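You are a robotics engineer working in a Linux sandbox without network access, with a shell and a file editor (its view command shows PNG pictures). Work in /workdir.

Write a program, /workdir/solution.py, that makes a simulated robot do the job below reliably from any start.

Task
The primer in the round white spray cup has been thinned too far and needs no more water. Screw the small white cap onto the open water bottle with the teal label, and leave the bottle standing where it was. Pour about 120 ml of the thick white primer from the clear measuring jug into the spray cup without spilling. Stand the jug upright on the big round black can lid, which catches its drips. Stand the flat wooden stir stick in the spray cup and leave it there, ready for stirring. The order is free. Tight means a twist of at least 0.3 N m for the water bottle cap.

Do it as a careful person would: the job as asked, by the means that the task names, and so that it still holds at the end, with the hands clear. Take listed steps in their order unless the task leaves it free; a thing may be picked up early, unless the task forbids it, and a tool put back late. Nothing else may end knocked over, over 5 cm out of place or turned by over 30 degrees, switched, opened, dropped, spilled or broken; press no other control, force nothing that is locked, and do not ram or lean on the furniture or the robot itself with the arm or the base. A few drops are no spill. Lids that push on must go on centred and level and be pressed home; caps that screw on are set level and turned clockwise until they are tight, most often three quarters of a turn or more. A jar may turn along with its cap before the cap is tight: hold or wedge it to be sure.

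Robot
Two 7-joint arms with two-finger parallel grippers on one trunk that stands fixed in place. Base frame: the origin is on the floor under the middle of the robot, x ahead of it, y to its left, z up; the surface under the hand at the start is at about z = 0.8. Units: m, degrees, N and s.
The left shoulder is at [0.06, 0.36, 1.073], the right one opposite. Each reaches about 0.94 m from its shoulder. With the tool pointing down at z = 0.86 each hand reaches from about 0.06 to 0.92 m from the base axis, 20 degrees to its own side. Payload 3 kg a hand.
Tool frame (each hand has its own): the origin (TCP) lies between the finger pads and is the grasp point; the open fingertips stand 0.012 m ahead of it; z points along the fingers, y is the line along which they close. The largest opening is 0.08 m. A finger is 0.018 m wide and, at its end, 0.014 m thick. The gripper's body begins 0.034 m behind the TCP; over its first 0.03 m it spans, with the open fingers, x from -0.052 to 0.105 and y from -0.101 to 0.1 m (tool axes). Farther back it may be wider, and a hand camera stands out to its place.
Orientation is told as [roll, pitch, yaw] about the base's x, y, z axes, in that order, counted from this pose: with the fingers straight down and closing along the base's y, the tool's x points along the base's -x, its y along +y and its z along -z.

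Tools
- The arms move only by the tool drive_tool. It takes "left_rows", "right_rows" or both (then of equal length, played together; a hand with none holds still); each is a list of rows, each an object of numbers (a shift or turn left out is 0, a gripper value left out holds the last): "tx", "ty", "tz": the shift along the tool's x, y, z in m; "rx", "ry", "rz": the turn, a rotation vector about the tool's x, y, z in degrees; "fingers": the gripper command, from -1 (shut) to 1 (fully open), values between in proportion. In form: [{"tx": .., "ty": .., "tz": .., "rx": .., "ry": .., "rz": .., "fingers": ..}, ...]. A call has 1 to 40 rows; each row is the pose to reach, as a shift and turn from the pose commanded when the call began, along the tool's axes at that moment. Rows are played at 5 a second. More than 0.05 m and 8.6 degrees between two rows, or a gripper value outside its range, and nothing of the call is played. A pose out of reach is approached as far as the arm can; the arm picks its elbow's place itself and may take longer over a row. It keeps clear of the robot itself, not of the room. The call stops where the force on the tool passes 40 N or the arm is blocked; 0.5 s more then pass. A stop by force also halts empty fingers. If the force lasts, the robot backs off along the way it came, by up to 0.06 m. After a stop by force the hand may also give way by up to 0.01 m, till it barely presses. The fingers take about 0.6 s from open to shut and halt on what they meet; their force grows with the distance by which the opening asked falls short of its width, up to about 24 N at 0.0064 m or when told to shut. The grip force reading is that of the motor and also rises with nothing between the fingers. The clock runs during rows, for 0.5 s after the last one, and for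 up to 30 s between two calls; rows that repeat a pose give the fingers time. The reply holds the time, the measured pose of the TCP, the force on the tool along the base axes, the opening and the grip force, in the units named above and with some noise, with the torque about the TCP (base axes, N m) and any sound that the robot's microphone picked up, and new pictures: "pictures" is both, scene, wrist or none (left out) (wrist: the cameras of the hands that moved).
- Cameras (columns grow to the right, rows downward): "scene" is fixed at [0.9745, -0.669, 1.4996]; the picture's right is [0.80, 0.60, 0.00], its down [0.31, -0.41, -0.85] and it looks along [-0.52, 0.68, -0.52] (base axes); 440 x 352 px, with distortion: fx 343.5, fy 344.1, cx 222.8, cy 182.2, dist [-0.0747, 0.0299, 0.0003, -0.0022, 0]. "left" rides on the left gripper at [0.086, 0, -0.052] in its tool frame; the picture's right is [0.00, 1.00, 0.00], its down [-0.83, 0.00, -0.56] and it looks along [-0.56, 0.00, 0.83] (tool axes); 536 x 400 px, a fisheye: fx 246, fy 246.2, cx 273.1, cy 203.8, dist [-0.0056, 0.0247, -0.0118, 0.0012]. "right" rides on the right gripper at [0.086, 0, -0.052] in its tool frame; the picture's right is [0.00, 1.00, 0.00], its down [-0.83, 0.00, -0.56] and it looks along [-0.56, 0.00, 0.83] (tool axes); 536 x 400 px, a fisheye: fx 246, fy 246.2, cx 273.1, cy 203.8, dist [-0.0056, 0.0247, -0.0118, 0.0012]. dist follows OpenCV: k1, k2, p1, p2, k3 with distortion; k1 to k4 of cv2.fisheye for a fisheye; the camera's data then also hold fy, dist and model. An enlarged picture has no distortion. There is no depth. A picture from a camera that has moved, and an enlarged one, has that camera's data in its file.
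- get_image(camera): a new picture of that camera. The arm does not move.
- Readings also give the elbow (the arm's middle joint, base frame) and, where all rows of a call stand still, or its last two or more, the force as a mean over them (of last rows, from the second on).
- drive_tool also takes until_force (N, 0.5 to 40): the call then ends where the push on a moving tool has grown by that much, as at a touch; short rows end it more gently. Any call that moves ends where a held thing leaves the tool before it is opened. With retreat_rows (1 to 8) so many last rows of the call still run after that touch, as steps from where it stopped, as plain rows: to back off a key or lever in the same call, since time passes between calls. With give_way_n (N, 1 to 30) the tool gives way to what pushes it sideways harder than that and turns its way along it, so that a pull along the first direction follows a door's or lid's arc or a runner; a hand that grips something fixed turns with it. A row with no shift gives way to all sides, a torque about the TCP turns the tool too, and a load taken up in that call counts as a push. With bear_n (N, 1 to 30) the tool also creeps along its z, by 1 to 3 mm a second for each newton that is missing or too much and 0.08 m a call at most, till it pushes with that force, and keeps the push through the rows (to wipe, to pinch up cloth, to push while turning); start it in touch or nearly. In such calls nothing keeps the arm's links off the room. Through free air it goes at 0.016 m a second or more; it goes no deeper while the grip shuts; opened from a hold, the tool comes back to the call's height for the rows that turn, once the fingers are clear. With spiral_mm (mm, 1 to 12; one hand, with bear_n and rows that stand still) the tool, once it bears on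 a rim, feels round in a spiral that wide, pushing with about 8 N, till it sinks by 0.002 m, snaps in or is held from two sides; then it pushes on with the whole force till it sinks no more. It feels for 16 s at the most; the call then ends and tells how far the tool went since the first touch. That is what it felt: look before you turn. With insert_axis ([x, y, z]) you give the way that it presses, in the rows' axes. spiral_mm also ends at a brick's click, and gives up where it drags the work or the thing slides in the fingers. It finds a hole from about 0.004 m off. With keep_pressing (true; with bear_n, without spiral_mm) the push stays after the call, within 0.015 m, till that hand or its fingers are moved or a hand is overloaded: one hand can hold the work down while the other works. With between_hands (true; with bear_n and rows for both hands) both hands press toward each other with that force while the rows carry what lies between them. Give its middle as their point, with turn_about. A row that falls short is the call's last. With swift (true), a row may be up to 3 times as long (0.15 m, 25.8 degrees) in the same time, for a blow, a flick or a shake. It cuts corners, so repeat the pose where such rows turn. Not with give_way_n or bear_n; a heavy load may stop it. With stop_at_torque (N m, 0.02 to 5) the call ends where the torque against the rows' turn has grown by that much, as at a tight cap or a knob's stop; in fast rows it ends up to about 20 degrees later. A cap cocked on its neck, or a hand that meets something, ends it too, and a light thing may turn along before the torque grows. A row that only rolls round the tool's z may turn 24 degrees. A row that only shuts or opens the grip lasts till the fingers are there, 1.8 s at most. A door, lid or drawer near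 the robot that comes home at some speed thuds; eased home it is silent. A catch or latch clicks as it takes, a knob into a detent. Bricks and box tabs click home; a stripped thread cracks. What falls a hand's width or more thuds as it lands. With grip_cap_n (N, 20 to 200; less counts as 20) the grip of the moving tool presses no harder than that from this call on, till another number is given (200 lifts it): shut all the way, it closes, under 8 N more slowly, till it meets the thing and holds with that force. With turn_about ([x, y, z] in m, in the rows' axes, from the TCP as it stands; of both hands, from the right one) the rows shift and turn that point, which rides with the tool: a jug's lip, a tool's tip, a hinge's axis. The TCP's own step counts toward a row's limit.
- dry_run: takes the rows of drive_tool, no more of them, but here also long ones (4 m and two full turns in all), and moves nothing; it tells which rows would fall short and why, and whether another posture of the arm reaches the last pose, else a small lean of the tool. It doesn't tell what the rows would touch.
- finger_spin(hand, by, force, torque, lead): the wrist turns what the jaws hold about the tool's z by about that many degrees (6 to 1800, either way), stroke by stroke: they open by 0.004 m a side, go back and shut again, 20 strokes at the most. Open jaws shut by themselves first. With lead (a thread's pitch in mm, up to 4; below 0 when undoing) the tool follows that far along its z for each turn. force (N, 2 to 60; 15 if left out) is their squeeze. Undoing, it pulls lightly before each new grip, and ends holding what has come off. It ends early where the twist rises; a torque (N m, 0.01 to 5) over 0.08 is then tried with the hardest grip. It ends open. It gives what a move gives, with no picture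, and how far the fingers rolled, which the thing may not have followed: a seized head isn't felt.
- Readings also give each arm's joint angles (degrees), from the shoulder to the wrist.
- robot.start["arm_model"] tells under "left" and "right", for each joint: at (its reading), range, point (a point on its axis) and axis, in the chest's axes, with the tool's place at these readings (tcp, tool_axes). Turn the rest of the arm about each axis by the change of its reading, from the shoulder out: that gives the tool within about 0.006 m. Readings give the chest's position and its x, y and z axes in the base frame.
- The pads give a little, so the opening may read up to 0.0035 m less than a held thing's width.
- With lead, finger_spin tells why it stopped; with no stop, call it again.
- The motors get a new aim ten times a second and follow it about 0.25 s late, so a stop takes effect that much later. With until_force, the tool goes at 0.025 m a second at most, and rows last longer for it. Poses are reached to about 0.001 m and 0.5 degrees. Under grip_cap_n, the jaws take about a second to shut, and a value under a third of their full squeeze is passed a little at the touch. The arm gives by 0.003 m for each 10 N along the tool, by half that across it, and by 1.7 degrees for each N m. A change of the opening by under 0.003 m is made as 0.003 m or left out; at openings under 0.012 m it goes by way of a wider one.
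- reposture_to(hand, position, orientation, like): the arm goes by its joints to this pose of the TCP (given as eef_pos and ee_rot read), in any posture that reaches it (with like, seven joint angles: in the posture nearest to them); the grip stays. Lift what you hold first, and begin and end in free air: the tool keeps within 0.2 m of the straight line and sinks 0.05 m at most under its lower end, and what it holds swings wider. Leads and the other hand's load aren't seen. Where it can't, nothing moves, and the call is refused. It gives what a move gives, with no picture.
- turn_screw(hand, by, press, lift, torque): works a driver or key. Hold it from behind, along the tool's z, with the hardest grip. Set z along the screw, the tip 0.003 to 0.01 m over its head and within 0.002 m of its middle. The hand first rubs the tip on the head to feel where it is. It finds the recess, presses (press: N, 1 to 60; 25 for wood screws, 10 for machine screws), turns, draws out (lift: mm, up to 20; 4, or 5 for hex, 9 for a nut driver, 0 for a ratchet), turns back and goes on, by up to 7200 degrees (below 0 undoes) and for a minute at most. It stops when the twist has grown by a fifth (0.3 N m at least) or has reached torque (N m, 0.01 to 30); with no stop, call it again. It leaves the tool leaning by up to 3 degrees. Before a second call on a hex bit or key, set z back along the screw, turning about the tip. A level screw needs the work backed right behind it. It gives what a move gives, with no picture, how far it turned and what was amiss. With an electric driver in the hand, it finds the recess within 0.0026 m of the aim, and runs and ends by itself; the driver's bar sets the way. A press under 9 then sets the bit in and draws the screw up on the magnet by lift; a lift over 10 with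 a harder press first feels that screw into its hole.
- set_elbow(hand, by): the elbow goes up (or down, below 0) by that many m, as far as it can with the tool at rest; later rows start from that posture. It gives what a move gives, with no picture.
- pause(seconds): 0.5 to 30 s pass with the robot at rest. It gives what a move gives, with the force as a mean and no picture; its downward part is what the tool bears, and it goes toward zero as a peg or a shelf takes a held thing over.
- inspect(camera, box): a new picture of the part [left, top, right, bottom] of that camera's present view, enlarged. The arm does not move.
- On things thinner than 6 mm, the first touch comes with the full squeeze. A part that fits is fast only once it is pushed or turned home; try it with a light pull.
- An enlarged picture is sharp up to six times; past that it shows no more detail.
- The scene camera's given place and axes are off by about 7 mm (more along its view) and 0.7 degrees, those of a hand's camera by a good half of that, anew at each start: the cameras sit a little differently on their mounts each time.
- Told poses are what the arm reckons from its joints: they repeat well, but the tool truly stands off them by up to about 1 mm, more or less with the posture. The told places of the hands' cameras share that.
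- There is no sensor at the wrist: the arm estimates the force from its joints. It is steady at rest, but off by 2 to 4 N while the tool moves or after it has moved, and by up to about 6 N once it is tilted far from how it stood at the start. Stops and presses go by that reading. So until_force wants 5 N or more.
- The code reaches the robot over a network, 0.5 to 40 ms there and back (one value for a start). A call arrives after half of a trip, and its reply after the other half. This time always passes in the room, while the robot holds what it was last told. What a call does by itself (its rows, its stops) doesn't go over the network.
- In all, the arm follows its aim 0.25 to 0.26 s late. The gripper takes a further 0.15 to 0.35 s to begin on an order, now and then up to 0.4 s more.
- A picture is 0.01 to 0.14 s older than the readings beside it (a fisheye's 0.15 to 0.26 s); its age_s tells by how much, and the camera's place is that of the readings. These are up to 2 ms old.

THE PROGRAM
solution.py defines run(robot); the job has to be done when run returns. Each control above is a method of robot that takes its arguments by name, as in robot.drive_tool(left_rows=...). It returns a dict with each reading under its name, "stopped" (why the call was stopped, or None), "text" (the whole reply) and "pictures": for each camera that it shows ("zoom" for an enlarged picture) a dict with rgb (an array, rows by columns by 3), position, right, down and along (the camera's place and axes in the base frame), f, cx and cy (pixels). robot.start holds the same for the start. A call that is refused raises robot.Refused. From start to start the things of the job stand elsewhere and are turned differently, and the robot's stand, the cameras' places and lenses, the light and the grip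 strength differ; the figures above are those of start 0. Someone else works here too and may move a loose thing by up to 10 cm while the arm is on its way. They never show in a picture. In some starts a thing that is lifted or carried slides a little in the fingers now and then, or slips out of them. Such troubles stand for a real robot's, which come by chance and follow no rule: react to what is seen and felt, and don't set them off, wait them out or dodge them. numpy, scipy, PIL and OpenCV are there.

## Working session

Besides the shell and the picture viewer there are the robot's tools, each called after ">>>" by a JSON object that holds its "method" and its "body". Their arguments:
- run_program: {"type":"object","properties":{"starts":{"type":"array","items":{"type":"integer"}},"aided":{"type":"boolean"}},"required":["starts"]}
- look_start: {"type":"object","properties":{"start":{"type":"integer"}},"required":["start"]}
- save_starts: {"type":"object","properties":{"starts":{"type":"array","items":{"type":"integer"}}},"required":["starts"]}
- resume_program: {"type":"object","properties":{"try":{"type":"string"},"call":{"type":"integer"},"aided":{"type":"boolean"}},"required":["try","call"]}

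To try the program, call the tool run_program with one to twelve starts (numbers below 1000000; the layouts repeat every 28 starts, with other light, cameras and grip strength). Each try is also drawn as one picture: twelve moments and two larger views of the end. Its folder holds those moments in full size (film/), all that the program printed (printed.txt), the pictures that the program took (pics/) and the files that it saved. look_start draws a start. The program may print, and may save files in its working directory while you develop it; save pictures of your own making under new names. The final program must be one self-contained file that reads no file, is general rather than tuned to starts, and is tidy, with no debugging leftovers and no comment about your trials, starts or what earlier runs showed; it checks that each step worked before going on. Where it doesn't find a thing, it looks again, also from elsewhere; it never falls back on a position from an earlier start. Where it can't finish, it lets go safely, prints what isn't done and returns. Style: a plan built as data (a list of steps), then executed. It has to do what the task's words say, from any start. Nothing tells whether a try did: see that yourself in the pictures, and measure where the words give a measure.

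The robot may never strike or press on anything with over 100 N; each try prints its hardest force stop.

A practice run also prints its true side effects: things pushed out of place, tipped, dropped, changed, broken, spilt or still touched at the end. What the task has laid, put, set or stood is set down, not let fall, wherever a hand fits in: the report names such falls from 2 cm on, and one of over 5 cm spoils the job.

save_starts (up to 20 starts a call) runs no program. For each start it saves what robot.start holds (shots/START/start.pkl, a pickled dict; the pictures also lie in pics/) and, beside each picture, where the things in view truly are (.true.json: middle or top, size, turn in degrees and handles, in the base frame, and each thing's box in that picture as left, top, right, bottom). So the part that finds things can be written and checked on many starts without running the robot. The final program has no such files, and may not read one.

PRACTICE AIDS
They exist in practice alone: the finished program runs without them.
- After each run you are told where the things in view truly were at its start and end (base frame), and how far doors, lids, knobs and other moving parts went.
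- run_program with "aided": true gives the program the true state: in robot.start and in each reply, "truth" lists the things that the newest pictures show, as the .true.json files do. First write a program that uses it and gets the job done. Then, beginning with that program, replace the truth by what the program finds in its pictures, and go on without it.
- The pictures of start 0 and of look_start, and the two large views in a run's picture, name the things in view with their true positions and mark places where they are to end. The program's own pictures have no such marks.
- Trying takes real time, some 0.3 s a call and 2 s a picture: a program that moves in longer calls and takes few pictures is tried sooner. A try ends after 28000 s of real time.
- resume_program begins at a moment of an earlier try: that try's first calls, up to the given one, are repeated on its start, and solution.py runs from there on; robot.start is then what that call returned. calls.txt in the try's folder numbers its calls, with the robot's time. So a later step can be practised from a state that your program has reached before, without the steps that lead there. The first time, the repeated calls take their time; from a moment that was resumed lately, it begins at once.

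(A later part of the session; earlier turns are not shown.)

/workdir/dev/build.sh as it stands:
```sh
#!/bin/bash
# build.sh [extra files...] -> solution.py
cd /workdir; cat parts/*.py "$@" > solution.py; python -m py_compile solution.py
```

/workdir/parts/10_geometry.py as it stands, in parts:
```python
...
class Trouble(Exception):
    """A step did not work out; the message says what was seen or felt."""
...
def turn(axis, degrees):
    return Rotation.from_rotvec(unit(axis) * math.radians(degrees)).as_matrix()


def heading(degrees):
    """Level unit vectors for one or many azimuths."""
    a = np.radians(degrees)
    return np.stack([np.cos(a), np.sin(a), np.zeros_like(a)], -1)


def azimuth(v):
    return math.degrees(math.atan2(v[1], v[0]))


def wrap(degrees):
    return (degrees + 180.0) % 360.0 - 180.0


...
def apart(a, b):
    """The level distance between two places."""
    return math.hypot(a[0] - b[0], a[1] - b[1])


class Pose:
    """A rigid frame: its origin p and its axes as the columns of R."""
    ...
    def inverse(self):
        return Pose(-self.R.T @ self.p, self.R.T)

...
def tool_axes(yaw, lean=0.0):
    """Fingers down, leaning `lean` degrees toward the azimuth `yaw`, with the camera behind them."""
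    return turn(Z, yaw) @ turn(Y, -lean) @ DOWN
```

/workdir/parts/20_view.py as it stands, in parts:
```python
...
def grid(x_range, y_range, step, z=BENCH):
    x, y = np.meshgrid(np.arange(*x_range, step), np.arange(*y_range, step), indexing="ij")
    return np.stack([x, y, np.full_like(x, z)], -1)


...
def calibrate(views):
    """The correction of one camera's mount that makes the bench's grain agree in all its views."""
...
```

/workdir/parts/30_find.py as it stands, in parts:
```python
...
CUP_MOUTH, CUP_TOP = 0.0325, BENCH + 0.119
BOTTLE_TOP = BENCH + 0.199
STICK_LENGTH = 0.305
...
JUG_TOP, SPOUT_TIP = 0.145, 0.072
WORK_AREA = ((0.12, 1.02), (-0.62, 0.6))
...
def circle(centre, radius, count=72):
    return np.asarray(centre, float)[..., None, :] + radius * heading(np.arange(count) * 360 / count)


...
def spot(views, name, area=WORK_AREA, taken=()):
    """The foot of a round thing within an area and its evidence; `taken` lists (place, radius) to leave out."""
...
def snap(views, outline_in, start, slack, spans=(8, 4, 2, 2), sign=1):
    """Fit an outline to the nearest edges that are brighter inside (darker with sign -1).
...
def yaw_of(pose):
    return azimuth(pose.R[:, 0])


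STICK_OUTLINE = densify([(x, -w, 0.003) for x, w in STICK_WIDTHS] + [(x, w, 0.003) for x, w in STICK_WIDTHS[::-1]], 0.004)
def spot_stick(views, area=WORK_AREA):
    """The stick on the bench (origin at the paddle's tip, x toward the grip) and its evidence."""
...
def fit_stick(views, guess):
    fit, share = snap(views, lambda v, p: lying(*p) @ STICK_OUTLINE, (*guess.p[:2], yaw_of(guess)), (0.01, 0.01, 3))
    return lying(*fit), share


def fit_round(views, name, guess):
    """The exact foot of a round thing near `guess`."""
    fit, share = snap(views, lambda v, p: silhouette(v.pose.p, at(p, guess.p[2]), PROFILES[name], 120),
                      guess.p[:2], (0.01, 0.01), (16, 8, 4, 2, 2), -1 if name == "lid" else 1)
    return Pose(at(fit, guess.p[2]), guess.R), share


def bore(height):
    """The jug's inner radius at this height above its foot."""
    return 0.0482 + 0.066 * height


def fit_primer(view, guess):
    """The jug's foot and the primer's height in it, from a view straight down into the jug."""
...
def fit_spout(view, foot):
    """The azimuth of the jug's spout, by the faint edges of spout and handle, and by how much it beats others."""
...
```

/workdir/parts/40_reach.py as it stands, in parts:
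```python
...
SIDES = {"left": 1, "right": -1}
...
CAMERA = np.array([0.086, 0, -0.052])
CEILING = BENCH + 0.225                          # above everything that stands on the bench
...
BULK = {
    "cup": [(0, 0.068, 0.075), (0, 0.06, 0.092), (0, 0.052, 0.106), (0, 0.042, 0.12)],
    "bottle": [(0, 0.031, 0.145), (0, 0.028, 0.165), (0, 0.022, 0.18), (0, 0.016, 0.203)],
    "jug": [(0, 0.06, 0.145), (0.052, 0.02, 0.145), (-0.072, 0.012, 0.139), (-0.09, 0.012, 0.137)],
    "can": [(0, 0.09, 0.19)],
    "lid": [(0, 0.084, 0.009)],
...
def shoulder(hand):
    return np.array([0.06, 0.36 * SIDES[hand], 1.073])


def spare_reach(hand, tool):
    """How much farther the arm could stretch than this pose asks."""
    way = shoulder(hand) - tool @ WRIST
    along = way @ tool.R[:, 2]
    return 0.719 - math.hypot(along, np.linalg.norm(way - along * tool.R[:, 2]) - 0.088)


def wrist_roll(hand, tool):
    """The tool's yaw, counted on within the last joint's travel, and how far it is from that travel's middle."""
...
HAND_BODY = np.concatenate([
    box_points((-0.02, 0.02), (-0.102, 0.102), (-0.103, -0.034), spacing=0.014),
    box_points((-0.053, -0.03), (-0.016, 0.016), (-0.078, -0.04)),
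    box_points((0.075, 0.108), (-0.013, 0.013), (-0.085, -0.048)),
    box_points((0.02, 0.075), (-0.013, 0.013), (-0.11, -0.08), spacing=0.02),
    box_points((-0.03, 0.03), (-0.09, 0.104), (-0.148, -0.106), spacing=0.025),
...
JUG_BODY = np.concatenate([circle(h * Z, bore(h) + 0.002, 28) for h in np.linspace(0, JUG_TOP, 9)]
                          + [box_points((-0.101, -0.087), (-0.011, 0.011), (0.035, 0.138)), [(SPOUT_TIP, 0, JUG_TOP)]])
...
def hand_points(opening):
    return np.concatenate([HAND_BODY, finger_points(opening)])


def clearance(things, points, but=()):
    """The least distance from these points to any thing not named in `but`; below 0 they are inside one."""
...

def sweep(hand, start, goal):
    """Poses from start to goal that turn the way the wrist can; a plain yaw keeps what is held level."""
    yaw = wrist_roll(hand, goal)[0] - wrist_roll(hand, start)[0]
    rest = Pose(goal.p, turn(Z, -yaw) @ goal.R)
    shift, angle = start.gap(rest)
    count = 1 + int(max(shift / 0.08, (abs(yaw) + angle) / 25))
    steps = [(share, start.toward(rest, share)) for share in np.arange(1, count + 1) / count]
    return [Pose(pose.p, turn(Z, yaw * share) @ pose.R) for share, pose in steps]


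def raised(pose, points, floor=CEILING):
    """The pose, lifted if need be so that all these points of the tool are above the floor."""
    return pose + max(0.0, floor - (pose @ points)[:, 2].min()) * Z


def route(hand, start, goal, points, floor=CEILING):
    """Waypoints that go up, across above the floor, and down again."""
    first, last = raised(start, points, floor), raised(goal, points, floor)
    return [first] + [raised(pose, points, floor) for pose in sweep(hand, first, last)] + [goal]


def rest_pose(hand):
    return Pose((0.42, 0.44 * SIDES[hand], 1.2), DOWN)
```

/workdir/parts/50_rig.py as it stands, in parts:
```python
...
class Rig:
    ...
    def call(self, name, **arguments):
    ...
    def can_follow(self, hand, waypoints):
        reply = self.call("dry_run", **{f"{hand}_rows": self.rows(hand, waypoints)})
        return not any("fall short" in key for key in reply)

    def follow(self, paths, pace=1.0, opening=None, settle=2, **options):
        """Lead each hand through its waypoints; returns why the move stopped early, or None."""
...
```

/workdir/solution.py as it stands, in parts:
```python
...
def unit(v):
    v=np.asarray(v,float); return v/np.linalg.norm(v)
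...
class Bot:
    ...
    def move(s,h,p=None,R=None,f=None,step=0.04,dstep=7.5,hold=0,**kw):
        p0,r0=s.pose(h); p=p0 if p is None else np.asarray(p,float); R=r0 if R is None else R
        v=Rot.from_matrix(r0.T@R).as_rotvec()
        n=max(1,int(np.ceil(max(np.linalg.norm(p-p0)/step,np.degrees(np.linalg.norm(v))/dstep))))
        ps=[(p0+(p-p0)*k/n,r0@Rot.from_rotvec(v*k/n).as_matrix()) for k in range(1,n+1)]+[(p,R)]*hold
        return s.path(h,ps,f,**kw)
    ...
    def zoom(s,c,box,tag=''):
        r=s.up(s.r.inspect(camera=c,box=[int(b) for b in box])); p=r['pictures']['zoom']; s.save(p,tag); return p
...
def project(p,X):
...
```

View /workdir/dev/v.png

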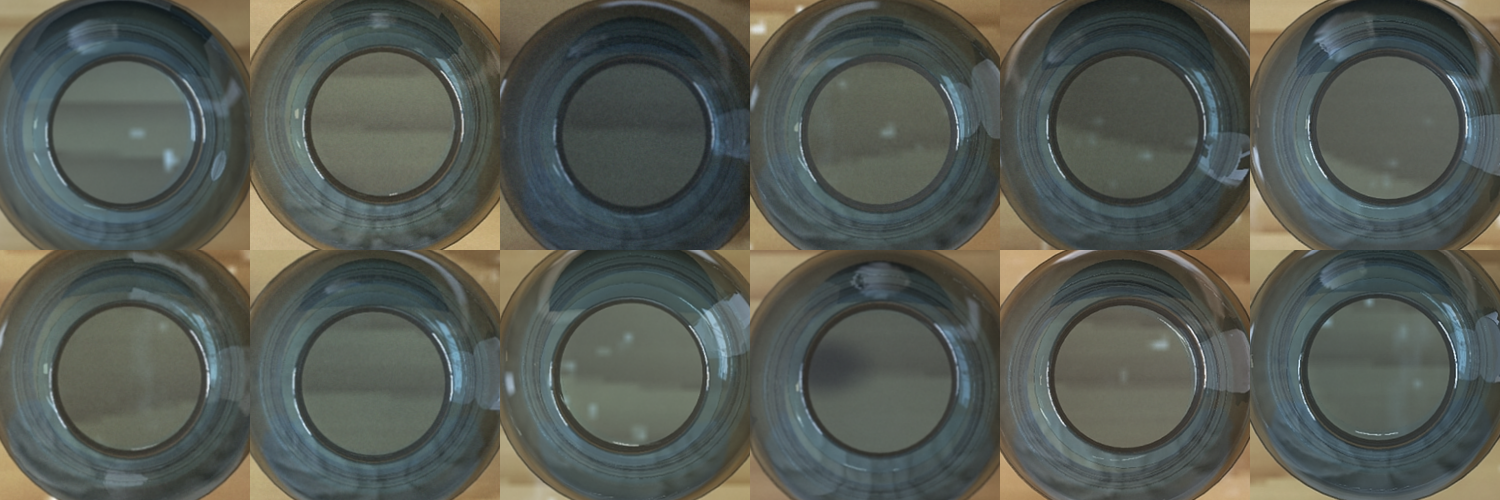

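```bash
cd /workdir; cat >> parts/30_find.py <<'E'


def fit_neck(view, guess):
    """The bottle's foot, by the dark ring of its open neck seen from straight above."""
    x, y = guess.p[:2]
    centres = grid((x - 0.012, x + 0.012), (y - 0.012, y + 0.012), 0.0005, BOTTLE_TOP)
    inside, ring, outside = (np.log(view.read(view.pale, view.project(circle(centres, r, 24))) + 15)
                             for r in (0.0104, 0.0121, 0.0138))
    dark = (np.tanh((inside - ring) / 0.2) + np.tanh((outside - ring) / 0.2)).mean(-1)
    start = centres.reshape(-1, 3)[dark.argmax()]
    fit, share = snap([view], lambda v, p: circle(at(p, BOTTLE_TOP), p[2], 90), (*start[:2], 0.0114),
                      (0.002, 0.002, 0.0003), (6, 4, 2))
    return Pose(at(fit, BENCH)), share
E
cat > parts/45_liquid.py <<'E'


# ----------------------------------------------------------------------------- primer in the jug

JUG_FLOOR = 0.003
LIP = 0.0578            # how far from the jug's axis the primer runs over


def millilitres(level):
    """What the upright jug holds up to this height."""
    low, high = bore(JUG_FLOOR), bore(level)
    return 1e6 * math.pi * (level - JUG_FLOOR) * (low * low + low * high + high * high) / 3


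def kept_at(tilt):
    """What stays in the jug (ml) when it is tilted this far toward its spout."""
    heights = np.linspace(JUG_FLOOR, JUG_TOP, 300)
    radius = bore(heights)
    shore = np.clip((LIP - (JUG_TOP - heights) / math.tan(math.radians(tilt))) / radius, -1, 1)
    wet = radius ** 2 * (np.arccos(shore) - shore * np.sqrt(1 - shore ** 2))
    return 1e6 * wet.mean() * (JUG_TOP - JUG_FLOOR)


def tilt_keeping(volume):
    tilts = np.arange(88.0, 20.0, -0.5)
    return float(np.interp(volume, [kept_at(tilt) for tilt in tilts], tilts))
E
cat > parts/60_job.py <<'E'


# ----------------------------------------------------------------------------- the job

PORTION = 120.0                                  # ml
SURVEY = [((0.46, 0.20, 1.14), 0, -34), ((0.60, 0.22, 1.17), 0, 0),       # the left hand's place, yaw and lean
          ((0.50, 0.25, 1.15), -80, 0), ((0.55, 0.25, 1.15), -165, 0)]
LEAST_EVIDENCE = {"cup": 0.42, "jug": 0.5, "lid": 0.45, "bottle": 0.28, "stick": 0.55, "cap": 0.4, "can": 0.12}
FINGERTIP = 0.0128                               # the TCP's height with the fingertips just over a surface


def jug_grip(around, lean, flipped):
    """The tool in the jug's frame when it pinches the wall `around` degrees from the handle."""
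    out, height = heading(180 + around), JUG_TOP - (0.024 - 0.0003 * abs(lean))
    z = unit(-Z - 0.066 * out)
    y = unit(out - z * (out @ z)) * (-1 if flipped else 1)
    z = turn(y, lean) @ z
    return Pose((bore(height) + 0.001) * out + height * Z, np.column_stack([np.cross(y, z), y, z]))


def pouring(cup, way, tilt, above=0.024):
    """The jug with its spout over the cup's mouth, pointing along the azimuth `way`."""
    spout = Pose(at(cup.p, CUP_TOP + above) + 0.002 * heading(way), turn(Z, way) @ turn(Y, tilt))
    return spout @ Pose((-SPOUT_TIP, 0, -JUG_TOP))


def strain(hand, *tools):
    """A cost that grows as the arm nears its full stretch or the wrist the end of its travel."""
    cost = 0.0
    for tool in tools:
        reach, roll = spare_reach(hand, tool), abs(wrist_roll(hand, tool)[1])
        if reach < 0.004 or roll > 155:
            return math.inf
        cost = max(cost, max(0.0, 1 - reach / 0.07) ** 2 + max(0.0, roll / 110 - 1))
    return cost


def crowding(gap, least, ample):
    """A cost for a clearance: none from `ample` on, unbearable under `least`."""
    return math.inf if gap < least else max(0.0, (ample - gap) / (ample - least))


def cheapest(options):
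    """The options (cost, ...) that can be done, the cheapest first, without their costs."""
    return [option[1:] for option in sorted(options, key=lambda o: o[0]) if option[0] < math.inf]


class Job:
    def __init__(self, robot):
        self.rig = Rig(robot)
        self.things = {}
        self.level = None

    # ------------------------------------------------------------------------- getting about

    def travel(self, hand, goal, load=None, floor=CEILING, **options):
        points = hand_points(0.08) if load is None else np.concatenate([hand_points(0.03), load])
        self.rig.move(hand, route(hand, self.rig.tool(hand), goal, points, floor), **options)

    def first_reachable(self, hand, options, poses_of, what):
        """The cheapest option whose poses the arm can pass through."""
        for option in cheapest(options)[:25]:
            stops = [raised(self.rig.tool(hand), hand_points(0.08)), *poses_of(*option)]
            waypoints = [pose for a, b in zip(stops, stops[1:]) for pose in sweep(hand, a, b, 0.4, 50)]
            if self.rig.can_follow(hand, stops[:1] + waypoints):
                return option
        raise Trouble(f"the {hand} hand finds no way to {what}")

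    def park(self, hand):
        if max(self.rig.tool(hand).gap(rest_pose(hand))) > 1 or apart(self.rig.tool(hand).p, rest_pose(hand).p) > 0.01:
            self.travel(hand, rest_pose(hand), settle=0)

    # ------------------------------------------------------------------------- looking

    def survey(self):
        rig, views = self.rig, {hand: [] for hand in SIDES}
        for (x, y, z), yaw, lean in SURVEY:
            goals = {hand: Pose((x, side * y, z), tool_axes(side * yaw, lean)) for hand, side in SIDES.items()}
            rig.follow({hand: sweep(hand, rig.tool(hand), goal) for hand, goal in goals.items()},
                       opening=0.08, pictures="wrist")
            for hand in SIDES:
                views[hand].append(rig.view(hand, rig.state["pictures"][hand]))
        rig.follow({hand: sweep(hand, rig.tool(hand), rest_pose(hand)) for hand in SIDES}, settle=0)
        for hand in SIDES:
            rig.mount[hand], agreed = calibrate(views[hand])
        views = views["left"] + views["right"]
        for name in LEAST_EVIDENCE:
            pose, strength = self.search(views, name, ((0.5, 1.3), WORK_AREA[1]) if name == "can" else WORK_AREA)
            if strength >= LEAST_EVIDENCE[name]:
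                self.things[name] = pose

    def search(self, views, name, area):
        if name == "stick":
            return spot_stick(views, area)
        taken = [(pose @ (offset * X), radius + 0.01) for other, pose in self.things.items()
                 if other not in (name, "lid" if name == "jug" else None) for offset, radius, _ in BULK[other]]
        return spot(views, name, area, taken)

    def hover(self, hand, place, height, lean=-18, yaw=None):
        """Bring the hand's camera straight above a place."""
        now = wrist_roll(hand, self.rig.tool(hand))[0]
        options = []
        for option in range(0, 360, 15) if yaw is None else [yaw]:
            axes = tool_axes(option, lean)
            pose = Pose(at(place, height) - axes @ CAMERA, axes)
            options.append((strain(hand, pose) + abs(wrist_roll(hand, pose)[0] - now) / 200, pose))
        if not cheapest(options):
            raise Trouble(f"the {hand} hand cannot look down on {np.round(place[:2], 2)}")
        self.travel(hand, cheapest(options)[0][0])

    def examine_jug(self, hand):
        place = self.things["jug"]
        self.hover(hand, place.p, 1.17)
        view = self.rig.zoom(hand, place.p + 0.13 * Z, 0.098)
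        foot, self.level, share = fit_primer(view, place)
        spout, lead = fit_spout(view, foot)
        self.things["jug"] = Pose(foot, turn(Z, spout))

    def examine_cup(self, hand):
        cup = self.things["cup"]
        way = at(cup.p - shoulder(hand), 0)
        place = shoulder(hand) + unit(way) * min(np.linalg.norm(way) - 0.06, 0.72)
        self.travel(hand, Pose(at(place, 1.1), tool_axes(azimuth(way))))
        self.things["cup"], share = fit_round([self.rig.zoom(hand, cup.p + 0.06 * Z, 0.1)], "cup", cup)

    # ------------------------------------------------------------------------- the primer

    def plan_pour(self, hand):
        jug, cup, lid = (self.things[name] for name in ("jug", "cup", "lid"))
        home = azimuth(shoulder(hand) - cup.p)
        options = []
        for around, lean, flipped in itertools.product((26, -26, 36, -36, 50, -50), (0, 12, -12, 22, -22), (False, True)):
            grip = jug_grip(around, lean, flipped)
            grasp = jug @ grip
            cost = (abs(around) / 50 + abs(lean) / 60 + strain(hand, grasp, grasp + 0.12 * Z)
                    + crowding(clearance(self.things, grasp @ hand_points(0.03), ["jug"]), 0.006, 0.03))
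            if cost == math.inf:
                continue
            points = np.concatenate([grip @ HAND_BODY[::3], JUG_BODY[::2]])
            for way in home + np.arange(-90, 91, 10):
                poses = [pouring(cup, way, 45, 0.06), pouring(cup, way, 52), pouring(cup, way, 78)]
                total = cost + strain(hand, *(pose @ grip for pose in poses)) + abs(abs(way - home) - 55) / 100
                if total < math.inf:
                    total += crowding(min(clearance(self.things, pose @ points, ["jug", "cup"]) for pose in poses), 0.015, 0.06)
                options.append((total, grip, way))
        return self.first_reachable(
            hand, options, lambda grip, way: [jug @ grip + 0.1 * Z, jug @ grip, jug @ grip + 0.2 * Z,
                                              pouring(cup, way, 45, 0.16) @ grip, pouring(cup, way, 52) @ grip,
                                              pouring(cup, way, 78) @ grip], "pour")

    def take_jug(self, hand, grip):
        rig, grasp = self.rig, self.things["jug"] @ grip
        self.travel(hand, grasp + 0.05 * Z, opening=0.028, settle=0)
        rig.move(hand, [grasp], pace=0.3, until_force=8)
        width = rig.grip(hand, 0.0)
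        jug = self.things.pop("jug")
        rig.move(hand, [grasp + 0.03 * Z], pace=0.25, settle=0)

    def tip_jug(self, hand, grip, way, volume, tilt):
        rig, cup = self.rig, self.things["cup"]
        load = grip.inverse() @ JUG_BODY
        ready = tilt_keeping(volume) - 9
        high = pouring(cup, way, min(ready, 45), 0.06) @ grip
        self.travel(hand, high, load, pace=0.6, settle=0)
        rig.move(hand, [pouring(cup, way, ready) @ grip], pace=0.3)
        rig.move(hand, [pouring(cup, way, t) @ grip for t in np.linspace(ready, tilt, 30)[1:]])
        rig.call("pause", seconds=15)
        rig.move(hand, [pouring(cup, way, t) @ grip for t in np.linspace(tilt, ready, 8)[1:]])
        rig.call("pause", seconds=4)
        rig.move(hand, [high], pace=0.3, settle=0)

    def stand_jug(self, hand, grip):
        rig, foot = self.rig, at(self.things["lid"].p, BENCH + 0.008)
        now = wrist_roll(hand, rig.tool(hand))[0]
        points = np.concatenate([grip @ HAND_BODY[::2], JUG_BODY])
        options = []
        for yaw in range(0, 360, 15):
            jug = Pose(foot, turn(Z, yaw))
            options.append((strain(hand, jug @ grip, jug @ grip + 0.22 * Z) + abs(wrist_roll(hand, jug @ grip)[0] - now) / 200
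                            + crowding(clearance(self.things, jug @ points, ["lid", "stick"]), 0.01, 0.06), jug))
        jug, = self.first_reachable(hand, options, lambda jug: [jug @ grip + 0.22 * Z, jug @ grip], "the lid")
        self.travel(hand, jug @ grip + 0.02 * Z, grip.inverse() @ JUG_BODY, pace=0.6)
        rig.follow({hand: [jug @ grip + -0.012 * Z]}, pace=0.05, until_force=5)
        rig.grip(hand, 0.028)
        rig.move(hand, [rig.tool(hand) + 0.06 * Z], pace=0.4, settle=0)
        self.things["jug"] = jug

    def pour_primer(self):
        hand = min(SIDES, key=lambda h: apart(shoulder(h), self.things["cup"].p))
        self.examine_cup(hand)
        self.examine_jug(hand)
        volume = millilitres(self.level)
        grip, way = self.plan_pour(hand)
        self.take_jug(hand, grip)
        self.tip_jug(hand, grip, way, volume, tilt_keeping(volume - PORTION))
        self.stand_jug(hand, grip)
        self.examine_jug(hand)
        print(f"poured {volume - millilitres(self.level):.0f} ml")
        self.park(hand)

    # ------------------------------------------------------------------------- the cap

    def examine_cap(self, hand):
        cap = self.things["cap"]
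        self.hover(hand, cap.p, 1.12)
        self.things["cap"], share = fit_round([self.rig.zoom(hand, cap.p, 0.04)], "cap", cap)

    def examine_neck(self, hand):
        bottle = self.things["bottle"]
        self.hover(hand, bottle.p, 1.125)
        self.things["bottle"], share = fit_neck(self.rig.zoom(hand, at(bottle.p, BOTTLE_TOP), 0.03), bottle)

    def take_cap(self, hand):
        rig, cap = self.rig, self.things["cap"]
        now, points, options = wrist_roll(hand, rig.tool(hand))[0], hand_points(0.046), []
        for yaw, lean in itertools.product(range(0, 360, 10), (0, 8, 14)):
            grasp = Pose(cap.p + (FINGERTIP + 0.0001 * lean) * Z, tool_axes(yaw, lean))
            gap = min(clearance(self.things, (grasp + up * Z) @ points, ["cap"]) for up in (0, 0.05))
            options.append((3 * bool(lean) + lean / 20 + strain(hand, grasp) + crowding(gap, 0.004, 0.025)
                            + abs(wrist_roll(hand, grasp)[0] - now) / 400, grasp, lean))
        grasp, lean = self.first_reachable(hand, options, lambda grasp, _: [grasp + 0.22 * Z, grasp], "the cap")
        self.travel(hand, grasp + 0.03 * Z, opening=0.046, settle=0)
        rig.move(hand, [grasp], pace=0.15, until_force=8)
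        width = rig.grip(hand, 0.0)
        del self.things["cap"]
        return lean

    def move_cap_clear(self, hand):
        rig, grasp = self.rig, self.rig.tool(hand)
        points = hand_points(0.046)
        options = []
        for way, far in itertools.product(range(0, 360, 20), (0.03, 0.05)):
            goal = grasp + far * heading(way)
            room = clearance(self.things, np.array([goal.p, at(goal.p, BENCH)]))
            if goal.p[0] >= grasp.p[0] - 0.01:
                options.append((far - min(room, 0.1) + crowding(clearance(self.things, goal @ points), 0.004, 0.02), goal))
        goal, = cheapest(options)[0]
        rig.move(hand, [grasp + 0.008 * Z, goal + 0.008 * Z, goal + 0.0005 * Z], pace=0.2)
        rig.grip(hand, 0.046)
        self.things["cap"] = Pose(at(goal.p, BENCH))

    def hold_bottle(self, hand):
        rig, bottle = self.rig, self.things["bottle"]
        out, points, options = azimuth(bottle.p - shoulder(hand)), hand_points(0.08), []
        for off, camera_up in itertools.product(range(-80, 81, 10), (False, True)):
            axes = tool_axes(out + off, 86) @ turn(Z, 180) if camera_up else tool_axes(out + off, 76)
            if camera_up:
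                axes = tool_axes(out + off, 86) @ turn(Z, 180)
            grasp = Pose(at(bottle.p, 0.89 if camera_up else 0.905) - 0.005 * heading(out + off), axes)
            before = grasp + -0.06 * heading(out + off)
            gap = min(clearance(self.things, pose @ points, ["bottle"]) for pose in (grasp, before))
            options.append((strain(hand, grasp, before) + crowding(gap, 0.012, 0.05) + abs(abs(off) - 35) / 100
                            + camera_up, grasp, before))
        grasp, before = self.first_reachable(hand, options, lambda grasp, before: [raised(before, points), before, grasp],
                                             "hold the bottle")
        self.travel(hand, before, opening=0.08, settle=0)
        rig.move(hand, [grasp], pace=0.2, until_force=8)
        width = rig.grip(hand, 0.055)
        return before

    def screw_cap(self):
        rig, hand, holder = self.rig, "right", "left"
        self.examine_neck(hand)
        self.examine_cap(hand)
        if self.take_cap(hand):
            self.move_cap_clear(hand)
            self.examine_cap(hand)
            self.take_cap(hand)
        self.examine_neck(hand)
        before = self.hold_bottle(holder)
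        self.examine_neck(hand)
        neck = at(self.things["bottle"].p, BOTTLE_TOP)
        yaw = wrist_roll(hand, rig.tool(hand))[0]
        rig.move(hand, [Pose(neck + 0.04 * Z, tool_axes(yaw)), Pose(neck + 0.022 * Z, tool_axes(yaw))], pace=0.4)
        rig.follow({hand: [Pose(neck + 0.002 * Z, tool_axes(yaw))]}, pace=0.04, until_force=6)
        reply = rig.call("finger_spin", hand=hand, by=540, force=24, torque=0.42, lead=3)
        rig.grip(hand, 0.046)
        rig.move(hand, [rig.tool(hand) + 0.05 * Z], pace=0.4, settle=0)
        rig.grip(holder, 0.08)
        rig.move(holder, [before], pace=0.3, settle=0)
        self.park(holder)
        self.park(hand)

    # ------------------------------------------------------------------------- the stick

    def examine_stick(self, hand):
        stick = self.things["stick"]
        middle = stick @ (STICK_LENGTH / 2 * X)
        self.hover(hand, middle, 1.14, -28)
        self.things["stick"], share = fit_stick([self.rig.zoom(hand, middle, 0.17)], stick)

    def plan_stick(self, hand):
        stick, cup = self.things["stick"], self.things["cup"]
        out, options = azimuth(cup.p - shoulder(hand)), []
        for along, yaw in itertools.product((0.195, 0.242, 0.285), (180, 0)):
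            grip = Pose((along, 0, FINGERTIP), tool_axes(yaw))
            grasp = stick @ grip
            cost = (abs(along - 0.2) * 5 + strain(hand, grasp)
                    + crowding(clearance(self.things, grasp @ hand_points(0.044), ["stick"]), 0.004, 0.025))
            for off, lean in itertools.product(range(-80, 81, 10), (10, -10)) if cost < math.inf else ():
                stood = Pose(at(cup.p, BENCH + 0.008), turn(Z, out + off) @ turn(Y, lean - 90))
                points = (stood @ grip) @ hand_points(0.044)
                options.append((cost + strain(hand, stood @ grip, stood @ grip + 0.14 * Z) + abs(abs(off) - 35) / 100
                                + 0.3 * (lean < 0) + crowding(clearance(self.things, points), 0.012, 0.04), grip, stood))
        return options

    def stand_stick(self):
        rig = self.rig
        best = {hand: min([math.inf] + [o[0] for o in self.plan_stick(hand)]) for hand in SIDES}
        hand = min(SIDES, key=best.get)
        self.examine_cup(hand)
        self.examine_stick(hand)
        stick = self.things["stick"]
        grip, stood = self.first_reachable(
            hand, self.plan_stick(hand), lambda grip, stood: [stick @ grip + 0.22 * Z, stick @ grip, stick @ grip + 0.3 * Z,
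                                                              stood @ grip + 0.22 * Z, stood @ grip], "stand the stick")
        self.travel(hand, stick @ grip + 0.03 * Z, opening=0.044, settle=0)
        rig.move(hand, [stick @ grip], pace=0.15, until_force=8)
        width = rig.grip(hand, 0.0)
        del self.things["stick"]
        self.travel(hand, stood @ grip + 0.14 * Z, grip.inverse() @ STICK_OUTLINE, pace=0.8)
        rig.move(hand, [stood @ grip + 0.012 * Z], pace=0.3, until_force=8)
        rig.follow({hand: [stood @ grip + -0.008 * Z]}, pace=0.04, until_force=5)
        rig.grip(hand, 0.06)
        rig.move(hand, [rig.tool(hand) @ Pose(-0.07 * Z)], pace=0.3)
E
cat > parts/90_run.py <<'E'


PLAN = [
    ("look over the bench", Job.survey),
    ("pour the primer and stand the jug on the lid", Job.pour_primer),
    ("screw the cap onto the bottle", Job.screw_cap),
    ("stand the stick in the cup", Job.stand_stick),
]


def run(robot):
    job = Job(robot)
    for title, step in PLAN:
        try:
            step(job)
        except Trouble as trouble:
            print(f"not done: {title} ({trouble})")
            return
E
python - <<'E'
s=open('/workdir/parts/40_reach.py').read()
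s=s.replace('def sweep(hand, start, goal):','def sweep(hand, start, goal, stride=0.08, swing=25):').replace('max(shift / 0.08, (abs(yaw) + angle) / 25)','max(shift / stride, (abs(yaw) + angle) / swing)')
s=s.replace('Pose((0.42, 0.44 * SIDES[hand], 1.2), DOWN)','Pose((0.34, 0.54 * SIDES[hand], 1.24), DOWN)')
open('/workdir/parts/40_reach.py','w').write(s)
E
cat > dev/hooks.py <<'E'


# ---- dev hooks: log calls, truth and pictures
import pickle as _pk, sys as _sys, time as _time
np.set_printoptions(precision=4, suppress=True, linewidth=200)
_NM={'cup':'spray cup','jug':'measuring jug','cap':'water bottle cap','lid':'primer can lid','bottle':'water bottle','can':'primer can','stick':'stir stick'}
_T={}; _LOG=[]; _VIEWS=[]; _TXT=[]
def _tpose(n):
    t=_T.get(_NM[n])
    if t is None: return None
    c=at(t['centre'],0.8)
    if n=='jug': return Pose(c-0.0145*heading(t['yaw']),turn(Z,t['yaw']+180))
    if n=='stick': return Pose(c+0.1525*heading(t['yaw']),turn(Z,t['yaw']+180))
    return Pose(c)
def _stack():
    f=_sys._getframe(2); out=[]
    while f is not None:
        if isinstance(f.f_locals.get('self'),Job) and not f.f_code.co_name.startswith(('_','<')): out.append(f.f_code.co_name)
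        f=f.f_back
    return '/'.join(out[::-1])
def say(*a): _TXT.append(' '.join(str(x) for x in a))
_call=Rig.call
def _logged(self,name,**a):
    r=_call(self,name,**a); where=_stack(); s=self.state; n=len(_LOG)+1
    for t in r.get('truth') or []: _T[t['name']]=dict(t)
    _LOG.append(dict(name=name,where=where,args={k:(v if 'rows' not in k else len(v)) for k,v in a.items()},truth={k:dict(v) for k,v in _T.items()},fresh=[t['name'] for t in r.get('truth') or []],
        read={k:v for k,v in r.items() if k not in('pictures','truth')}))
    hs=[h for h in SIDES if h+'_rows' in a or a.get('hand')==h]
    if name=='dry_run':
        if any('fall short' in k for k in r): say(n,where,'DRY FAIL',r['text'][:160].replace('\n',' '))
    elif hs:
        h=hs[0]; say(n,'%.0fs'%s['clock'],where,h[0],np.array(s[h+'_eef_pos']),'w',s[h+'_width'],'F',s[h+'_ft_force'],'q',np.round(s[h+'_joint angles']).astype(int),'ez %.2f'%s[h+'_elbow'][2],r['stopped'] or '')
        if name=='finger_spin': say('   ',r['text'][-400:].replace('\n',' | '),[k for k in r if not k.startswith(('left_','right_'))])
    return r
Rig.call=_logged
_view=Rig.view
def _kept(self,hand,picture):
    v=_view(self,hand,picture)
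    _VIEWS.append(dict(n=len(_LOG),where=_stack(),hand=hand,pic={k:(cv2.imencode('.png',x)[1] if k=='rgb' else x) for k,x in picture.items()},tool=(v.tool.p,v.tool.R),width=v.opening,truth={k:dict(t) for k,t in _T.items()}))
    return v
Rig.view=_kept
def _report(name):
    f=getattr(Job,name)
    def g(self,*a,**k):
        r=f(self,*a,**k); o=[]
        for n,p in self.things.items():
            t=_tpose(n)
            if t is not None and (name=='survey' or n in name or (n,name)==('bottle','examine_neck')):
                o.append('%s %+.1f,%+.1f'%(n,*(1000*(p.p-t.p)[:2]))+(' %+.1fdeg'%wrap(yaw_of(p)-yaw_of(t)) if n in('jug','stick') else ''))
        say('  =',name,*o,('level %.4f %.0fml'%(self.level,millilitres(self.level)) if 'jug' in name else '')); return r
    setattr(Job,name,g)
for _n in [n for n in vars(Job) if n.startswith(('examine','survey'))]: _report(_n)
_init=Job.__init__
def _keepjob(self,robot):
    global _JOB
    _JOB=self; _init(self,robot)
    for t in robot.start.get('truth') or []: _T[t['name']]=dict(t)
Job.__init__=_keepjob
_run=run
def run(robot):
    t0=_time.time()
    try: _run(robot)
    except Exception:
        import traceback; print(traceback.format_exc()[-900:])
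    finally:
        open('log.txt','w').write('\n'.join(_TXT)+'\n')
        _pk.dump(dict(log=_LOG,views=_VIEWS,mount=_JOB.rig.mount),open('log.pkl','wb'))
        print('calls',len(_LOG),'pics',len(_VIEWS),'clock',_JOB.rig.state['clock'],'real %.0f'%(_time.time()-t0))
E
dev/build.sh dev/hooks.py
```

```text
(no output)
```

>>> {"method": "run_program", "body": {"starts": [5], "aided": true}}

```text
start 5: the program ran to its end; ended at 230 s after 67 calls; force stops 0; side effects: water bottle/cap tipped; picture: runs/010_start5/film.png
truly, at the start (base frame, m): water bottle middle [0.336, -0.233, 0.899], turned 45.0 degrees; measuring jug middle [0.364, -0.03, 0.872], turned 81.0 degrees; spray cup middle [0.611, -0.016, 0.86], turned -76.0 degrees; primer can lid middle [0.38, 0.18, 0.804], turned -90.0 degrees; stir stick middle [0.225, -0.115, 0.802], turned 90.0 degrees
truly, at the end (base frame, m): water bottle middle [0.338, -0.232, 0.9], turned -5.0 degrees; measuring jug middle [0.378, 0.196, 0.881], turned 89.0 degrees; spray cup middle [0.611, -0.016, 0.86], turned -76.0 degrees; primer can lid middle [0.38, 0.18, 0.804], turned -90.0 degrees; stir stick middle [0.648, -0.02, 0.931], turned 175.0 degrees; water bottle cap middle [0.534, -0.091, 0.806], turned -51.0 degrees; paint can key middle [0.784, 0.121, 0.803], turned -51.0 degrees; dust sheet middle [0.875, -0.15, 0.8], its own corners [[0.475, 0.47, 0.8], [0.475, -0.77, 0.8], [1.275, -0.77, 0.8], [1.275, 0.47, 0.8]], 100% lying open; primer can middle [0.956, -0.166, 0.894], turned -148.0 degrees; spray gun middle [0.676, 0.657, 0.911], turned -6.0 degrees
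poured 136 ml
calls 67 pics 17 clock 230.2 real 866
```

```bash
cd /workdir; cat runs/010_start5/log.txt | cut -c1-260
```

```text
1 3s survey l [0.4596 0.1993 1.1406] w 0.08 F [0.6, 0.9, -0.2] q [ 18  -2  -2 108  10 106  17] ez 1.39 
2 5s survey l [0.6004 0.2203 1.1693] w 0.08 F [-2.7, 0.0, -0.3] q [ 17  -1  -2 105   0  76  15] ez 1.39 
3 8s survey l [0.4999 0.2501 1.1506] w 0.08 F [0.4, 0.9, 0.4] q [ 21 -19  -6 127  -2  72 -64] ez 1.40 
4 12s survey l [0.5498 0.2501 1.1495] w 0.08 F [-1.6, 0.4, -0.3] q [  30  -11  -16  119   -3   72 -150] ez 1.40 
5 18s survey l [0.3396 0.5406 1.2394] w 0.08 F [-0.3, 1.6, -0.5] q [-16 -41 -12 131  -7  90 -24] ez 1.36 
6 31s pour_primer/g/examine_cup/travel r [ 0.5615 -0.0498  1.0974] w 0.08 F [-0.6, -0.6, 0.9] q [ -5   8  39 106  -5  68   4] ez 1.38 
  = examine_cup cup +0.7,+2.2 
8 33s pour_primer/g/examine_jug/hover/travel r [ 0.4163 -0.0129  1.0945] w 0.08 F [3.5, 0.2, 1.4] q [  0   2  43 111   3  85  12] ez 1.39 
  = examine_jug jug -0.2,+2.0 +0.0deg level 0.0477 350ml
11 36s pour_primer/take_jug/travel r [0.3448 0.0122 0.9715] w 0.0275 F [1.9, 0.3, 1.9] q [  0  -7  54 139   4  48  33] ez 1.39 
12 39s pour_primer/take_jug r [0.3451 0.0126 0.9205] w 0.0275 F [0.1, -0.9, 1.2] q [ -1   3  54 141  -8  40  42] ez 1.39 
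13 41s pour_primer/take_jug r [0.345  0.0125 0.9208] w 0.0045 F [1.2, -1.4, 0.2] q [ -1   3  54 141  -8  40  43] ez 1.39 
14 42s pour_primer/take_jug r [0.3448 0.0124 0.9507] w 0.0045 F [0.1, -1.2, -7.4] q [ -1  -4  54 140   1  44  36] ez 1.39 
15 48s pour_primer/tip_jug/travel r [0.6005 0.0919 1.0489] w 0.0045 F [-1.2, -2.1, -6.0] q [ -1  23  42 109  29  26  -6] ez 1.34 
16 49s pour_primer/tip_jug r [0.6001 0.0799 1.0267] w 0.0045 F [-1.4, -0.5, -5.9] q [-12  28  55 113  44  18 -25] ez 1.33 
17 56s pour_primer/tip_jug r [0.596  0.0555 1.0483] w 0.0045 F [-2.7, -1.6, -5.4] q [-32  37  75 117  63  15 -50] ez 1.31 
19 74s pour_primer/tip_jug r [0.5985 0.0807 1.0271] w 0.0045 F [-0.8, -1.6, -5.0] q [-12  27  54 113  45  18 -25] ez 1.33 
21 80s pour_primer/tip_jug r [0.6017 0.0908 1.0494] w 0.0045 F [-1.1, -2.5, -5.2] q [ -1  23  42 110  32  26  -8] ez 1.34 
23 86s pour_primer/stand_jug/travel r [0.354  0.2318 0.9483] w 0.0045 F [1.3, -0.9, -1.9] q [ 34  33  36  97 -25  61  53] ez 1.30 
24 89s pour_primer/stand_jug r [0.3547 0.2326 0.93  ] w 0.0045 F [0.2, -1.2, -1.4] q [ 35  35  35  96 -26  60  54] ez 1.29 stopped in row 12 (right hand): the force on the tool changed by as much as was asked; the commanded pose now lies on the row's line, as 
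25 90s pour_primer/stand_jug r [0.354  0.2317 0.93  ] w 0.0285 F [0.5, -0.6, 0.8] q [ 35  35  35  97 -26  59  54] ez 1.29 
26 92s pour_primer/stand_jug r [0.3547 0.2317 0.9901] w 0.0285 F [1.0, -1.0, -0.1] q [ 34  30  37  94 -23  66  52] ez 1.31 
27 94s pour_primer/g/examine_jug/hover/travel r [0.4457 0.1801 1.0933] w 0.0285 F [-0.6, 1.1, 1.0] q [25 32 35 74 -3 88 58] ez 1.30 
  = examine_jug jug +0.0,+1.0 +1.0deg level 0.0309 213ml
29 99s pour_primer/park/travel r [ 0.3379 -0.5395  1.2421] w 0.0285 F [0.3, -0.4, -0.2] q [-10 -42 -15 130 -10  91 -21] ez 1.36 
30 102s screw_cap/g/examine_neck/hover/travel r [ 0.4024 -0.2331  1.0489] w 0.0285 F [0.9, -0.2, 1.9] q [  4 -20  13 141   9  77  12] ez 1.40 
  = examine_neck bottle +0.3,+1.7 
32 104s screw_cap/g/examine_cap/hover/travel r [ 0.4355 -0.3538  1.0441] w 0.0285 F [1.7, 0.3, 1.1] q [ -3 -17   4 139   1  76   0] ez 1.40 
  = examine_cap cap +0.8,+1.3 
35 107s screw_cap/take_cap/travel r [ 0.3704 -0.3479  0.8431] w 0.0464 F [0.9, -0.6, 1.6] q [-10  -8  14 172   7  16  28] ez 1.40 
36 109s screw_cap/take_cap r [ 0.3712 -0.3485  0.8127] w 0.0464 F [0.7, -0.4, 1.2] q [-12   1  14 171   0   8  32] ez 1.39 
37 111s screw_cap/take_cap r [ 0.3712 -0.3485  0.8127] w 0.0294 F [0.6, -0.4, 1.1] q [-12   1  14 171   0   8  32] ez 1.39 
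38 114s screw_cap/g/examine_neck/hover/travel r [ 0.3929 -0.2639  1.0488] w 0.0294 F [0.9, -1.5, 0.5] q [ -4 -26  13 146  17  75  30] ez 1.39 
  = examine_neck bottle +1.2,+1.2 
41 120s screw_cap/hold_bottle/travel l [ 0.3641 -0.1726  0.9044] w 0.08 F [-2.2, 3.4, 1.4] q [  81   34  -38  123  112   83 -145] ez 1.30 
42 123s screw_cap/hold_bottle l [ 0.3394 -0.2273  0.9054] w 0.08 F [-1.3, 3.0, 0.6] q [  83   35  -34  118  116   78 -143] ez 1.29 
43 125s screw_cap/hold_bottle l [ 0.3398 -0.2277  0.9056] w 0.0573 F [-3.4, 3.9, 0.5] q [  83   35  -34  118  116   78 -142] ez 1.29 
44 126s screw_cap/g/examine_neck/hover/travel r [ 0.3946 -0.2647  1.049 ] w 0.0294 F [0.6, -1.2, -0.4] q [ -4 -26  13 146  17  75  30] ez 1.39 
  = examine_neck bottle +0.7,+1.1 
46 129s screw_cap r [ 0.3376 -0.2327  1.021 ] w 0.0294 F [0.7, -0.3, 2.3] q [  2 -45  23 164  18  60  39] ez 1.35 
47 131s screw_cap r [ 0.3378 -0.2329  1.0117] w 0.0294 F [1.4, -0.3, 2.6] q [  2 -44  23 165  19  59  39] ez 1.35 stopped in row 7 (right hand): the force on the tool changed by as much as was asked; the commanded pose now lies on the row's line, as far along 
48 182s screw_cap r [ 0.3364 -0.2323  1.0087] w 0.0458 F [-0.1, -1.4, -0.6] q [  2 -45  24 165  20  58  39] ez 1.35 
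    ight_ft_force: [-0.1, -1.4, -0.6] | right_mean force: [0.15, -1.49, -0.53] | right_ft_torque: [0.15, -0.06, -0.07] | right_width: 0.0458 | right_grasp_force: 0.1 | right_joint angles: [2.5, -44.6, 23.7, 165.3, 19.5, 58.1, 39.1] | right_elbow: [-0.1091, -0.
49 183s screw_cap r [ 0.3364 -0.2323  1.0087] w 0.0458 F [0.0, -1.2, -0.8] q [  2 -45  24 165  20  58  39] ez 1.35 
50 184s screw_cap r [ 0.3363 -0.2322  1.0581] w 0.0458 F [0.6, -1.1, 0.0] q [  2 -48  21 160  17  67  39] ez 1.34 
51 186s screw_cap l [ 0.3398 -0.2276  0.9053] w 0.08 F [-2.5, 2.5, 1.0] q [  83   35  -34  118  116   78 -143] ez 1.29 
52 187s screw_cap l [ 0.3646 -0.1727  0.9058] w 0.08 F [-1.5, 0.4, 0.5] q [  79   33  -36  123  111   82 -145] ez 1.30 
53 193s screw_cap/park/travel l [0.3364 0.5388 1.2415] w 0.08 F [-1.2, 0.8, -0.4] q [-14 -42 -12 131  -8  91 -23] ez 1.36 
54 196s screw_cap/park/travel r [ 0.3398 -0.54    1.24  ] w 0.0458 F [0.1, 0.0, -0.6] q [ -6 -43 -18 130 -12  91 -19] ez 1.36 
55 199s stand_stick/g/examine_cup/travel r [ 0.5613 -0.046   1.0973] w 0.0458 F [0.3, -1.4, 0.3] q [ 18   7  14 106  -2  67   1] ez 1.38 
  = examine_cup cup +1.5,+1.8 
57 202s stand_stick/g/examine_stick/hover/travel r [ 0.2675 -0.0908  1.054 ] w 0.0458 F [2.7, 1.3, 1.4] q [ 26 -19  20 138  13  88  10] ez 1.40 
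  = examine_stick stick -0.1,+0.9 +0.1deg 
60 207s stand_stick/travel r [ 0.2254 -0.157   0.8423] w 0.0458 F [0.2, -0.1, 2.9] q [ -8 -68  91 173  88  68 -90] ez 1.19 
61 209s stand_stick r [ 0.2248 -0.1561  0.8132] w 0.0458 F [0.1, -0.3, 2.8] q [-12 -66  99 171  96  65 -93] ez 1.19 
62 210s stand_stick r [ 0.2248 -0.1561  0.8131] w 0.0269 F [0.0, -0.4, 2.7] q [-12 -66  99 171  96  65 -93] ez 1.19 
63 218s stand_stick/travel r [ 0.6355 -0.0175  1.1407] w 0.0269 F [-2.8, -1.9, 1.8] q [ -68  -68   89  126    9   -5 -118] ez 1.19 
64 224s stand_stick r [ 0.6332 -0.0179  1.0144] w 0.0269 F [-2.4, -2.1, 0.8] q [ -71  -81   99  128   13  -10 -106] ez 1.11 
65 227s stand_stick r [ 0.6338 -0.017   0.9973] w 0.0269 F [-1.8, -0.1, 1.4] q [ -71  -84  100  127   14  -10 -104] ez 1.09 stopped in row 13 (right hand): the force on the tool changed by as much as was asked; the commanded pose now lies on the row's line, as
66 228s stand_stick r [ 0.6338 -0.017   0.9973] w 0.0598 F [-1.8, -0.2, 1.2] q [ -71  -84  100  127   14  -10 -104] ez 1.09 
67 230s stand_stick r [ 0.5654 -0.0075  1.009 ] w 0.0598 F [0.2, -1.6, -1.7] q [ -58  -83   99  137   13   -6 -103] ez 1.10 
```

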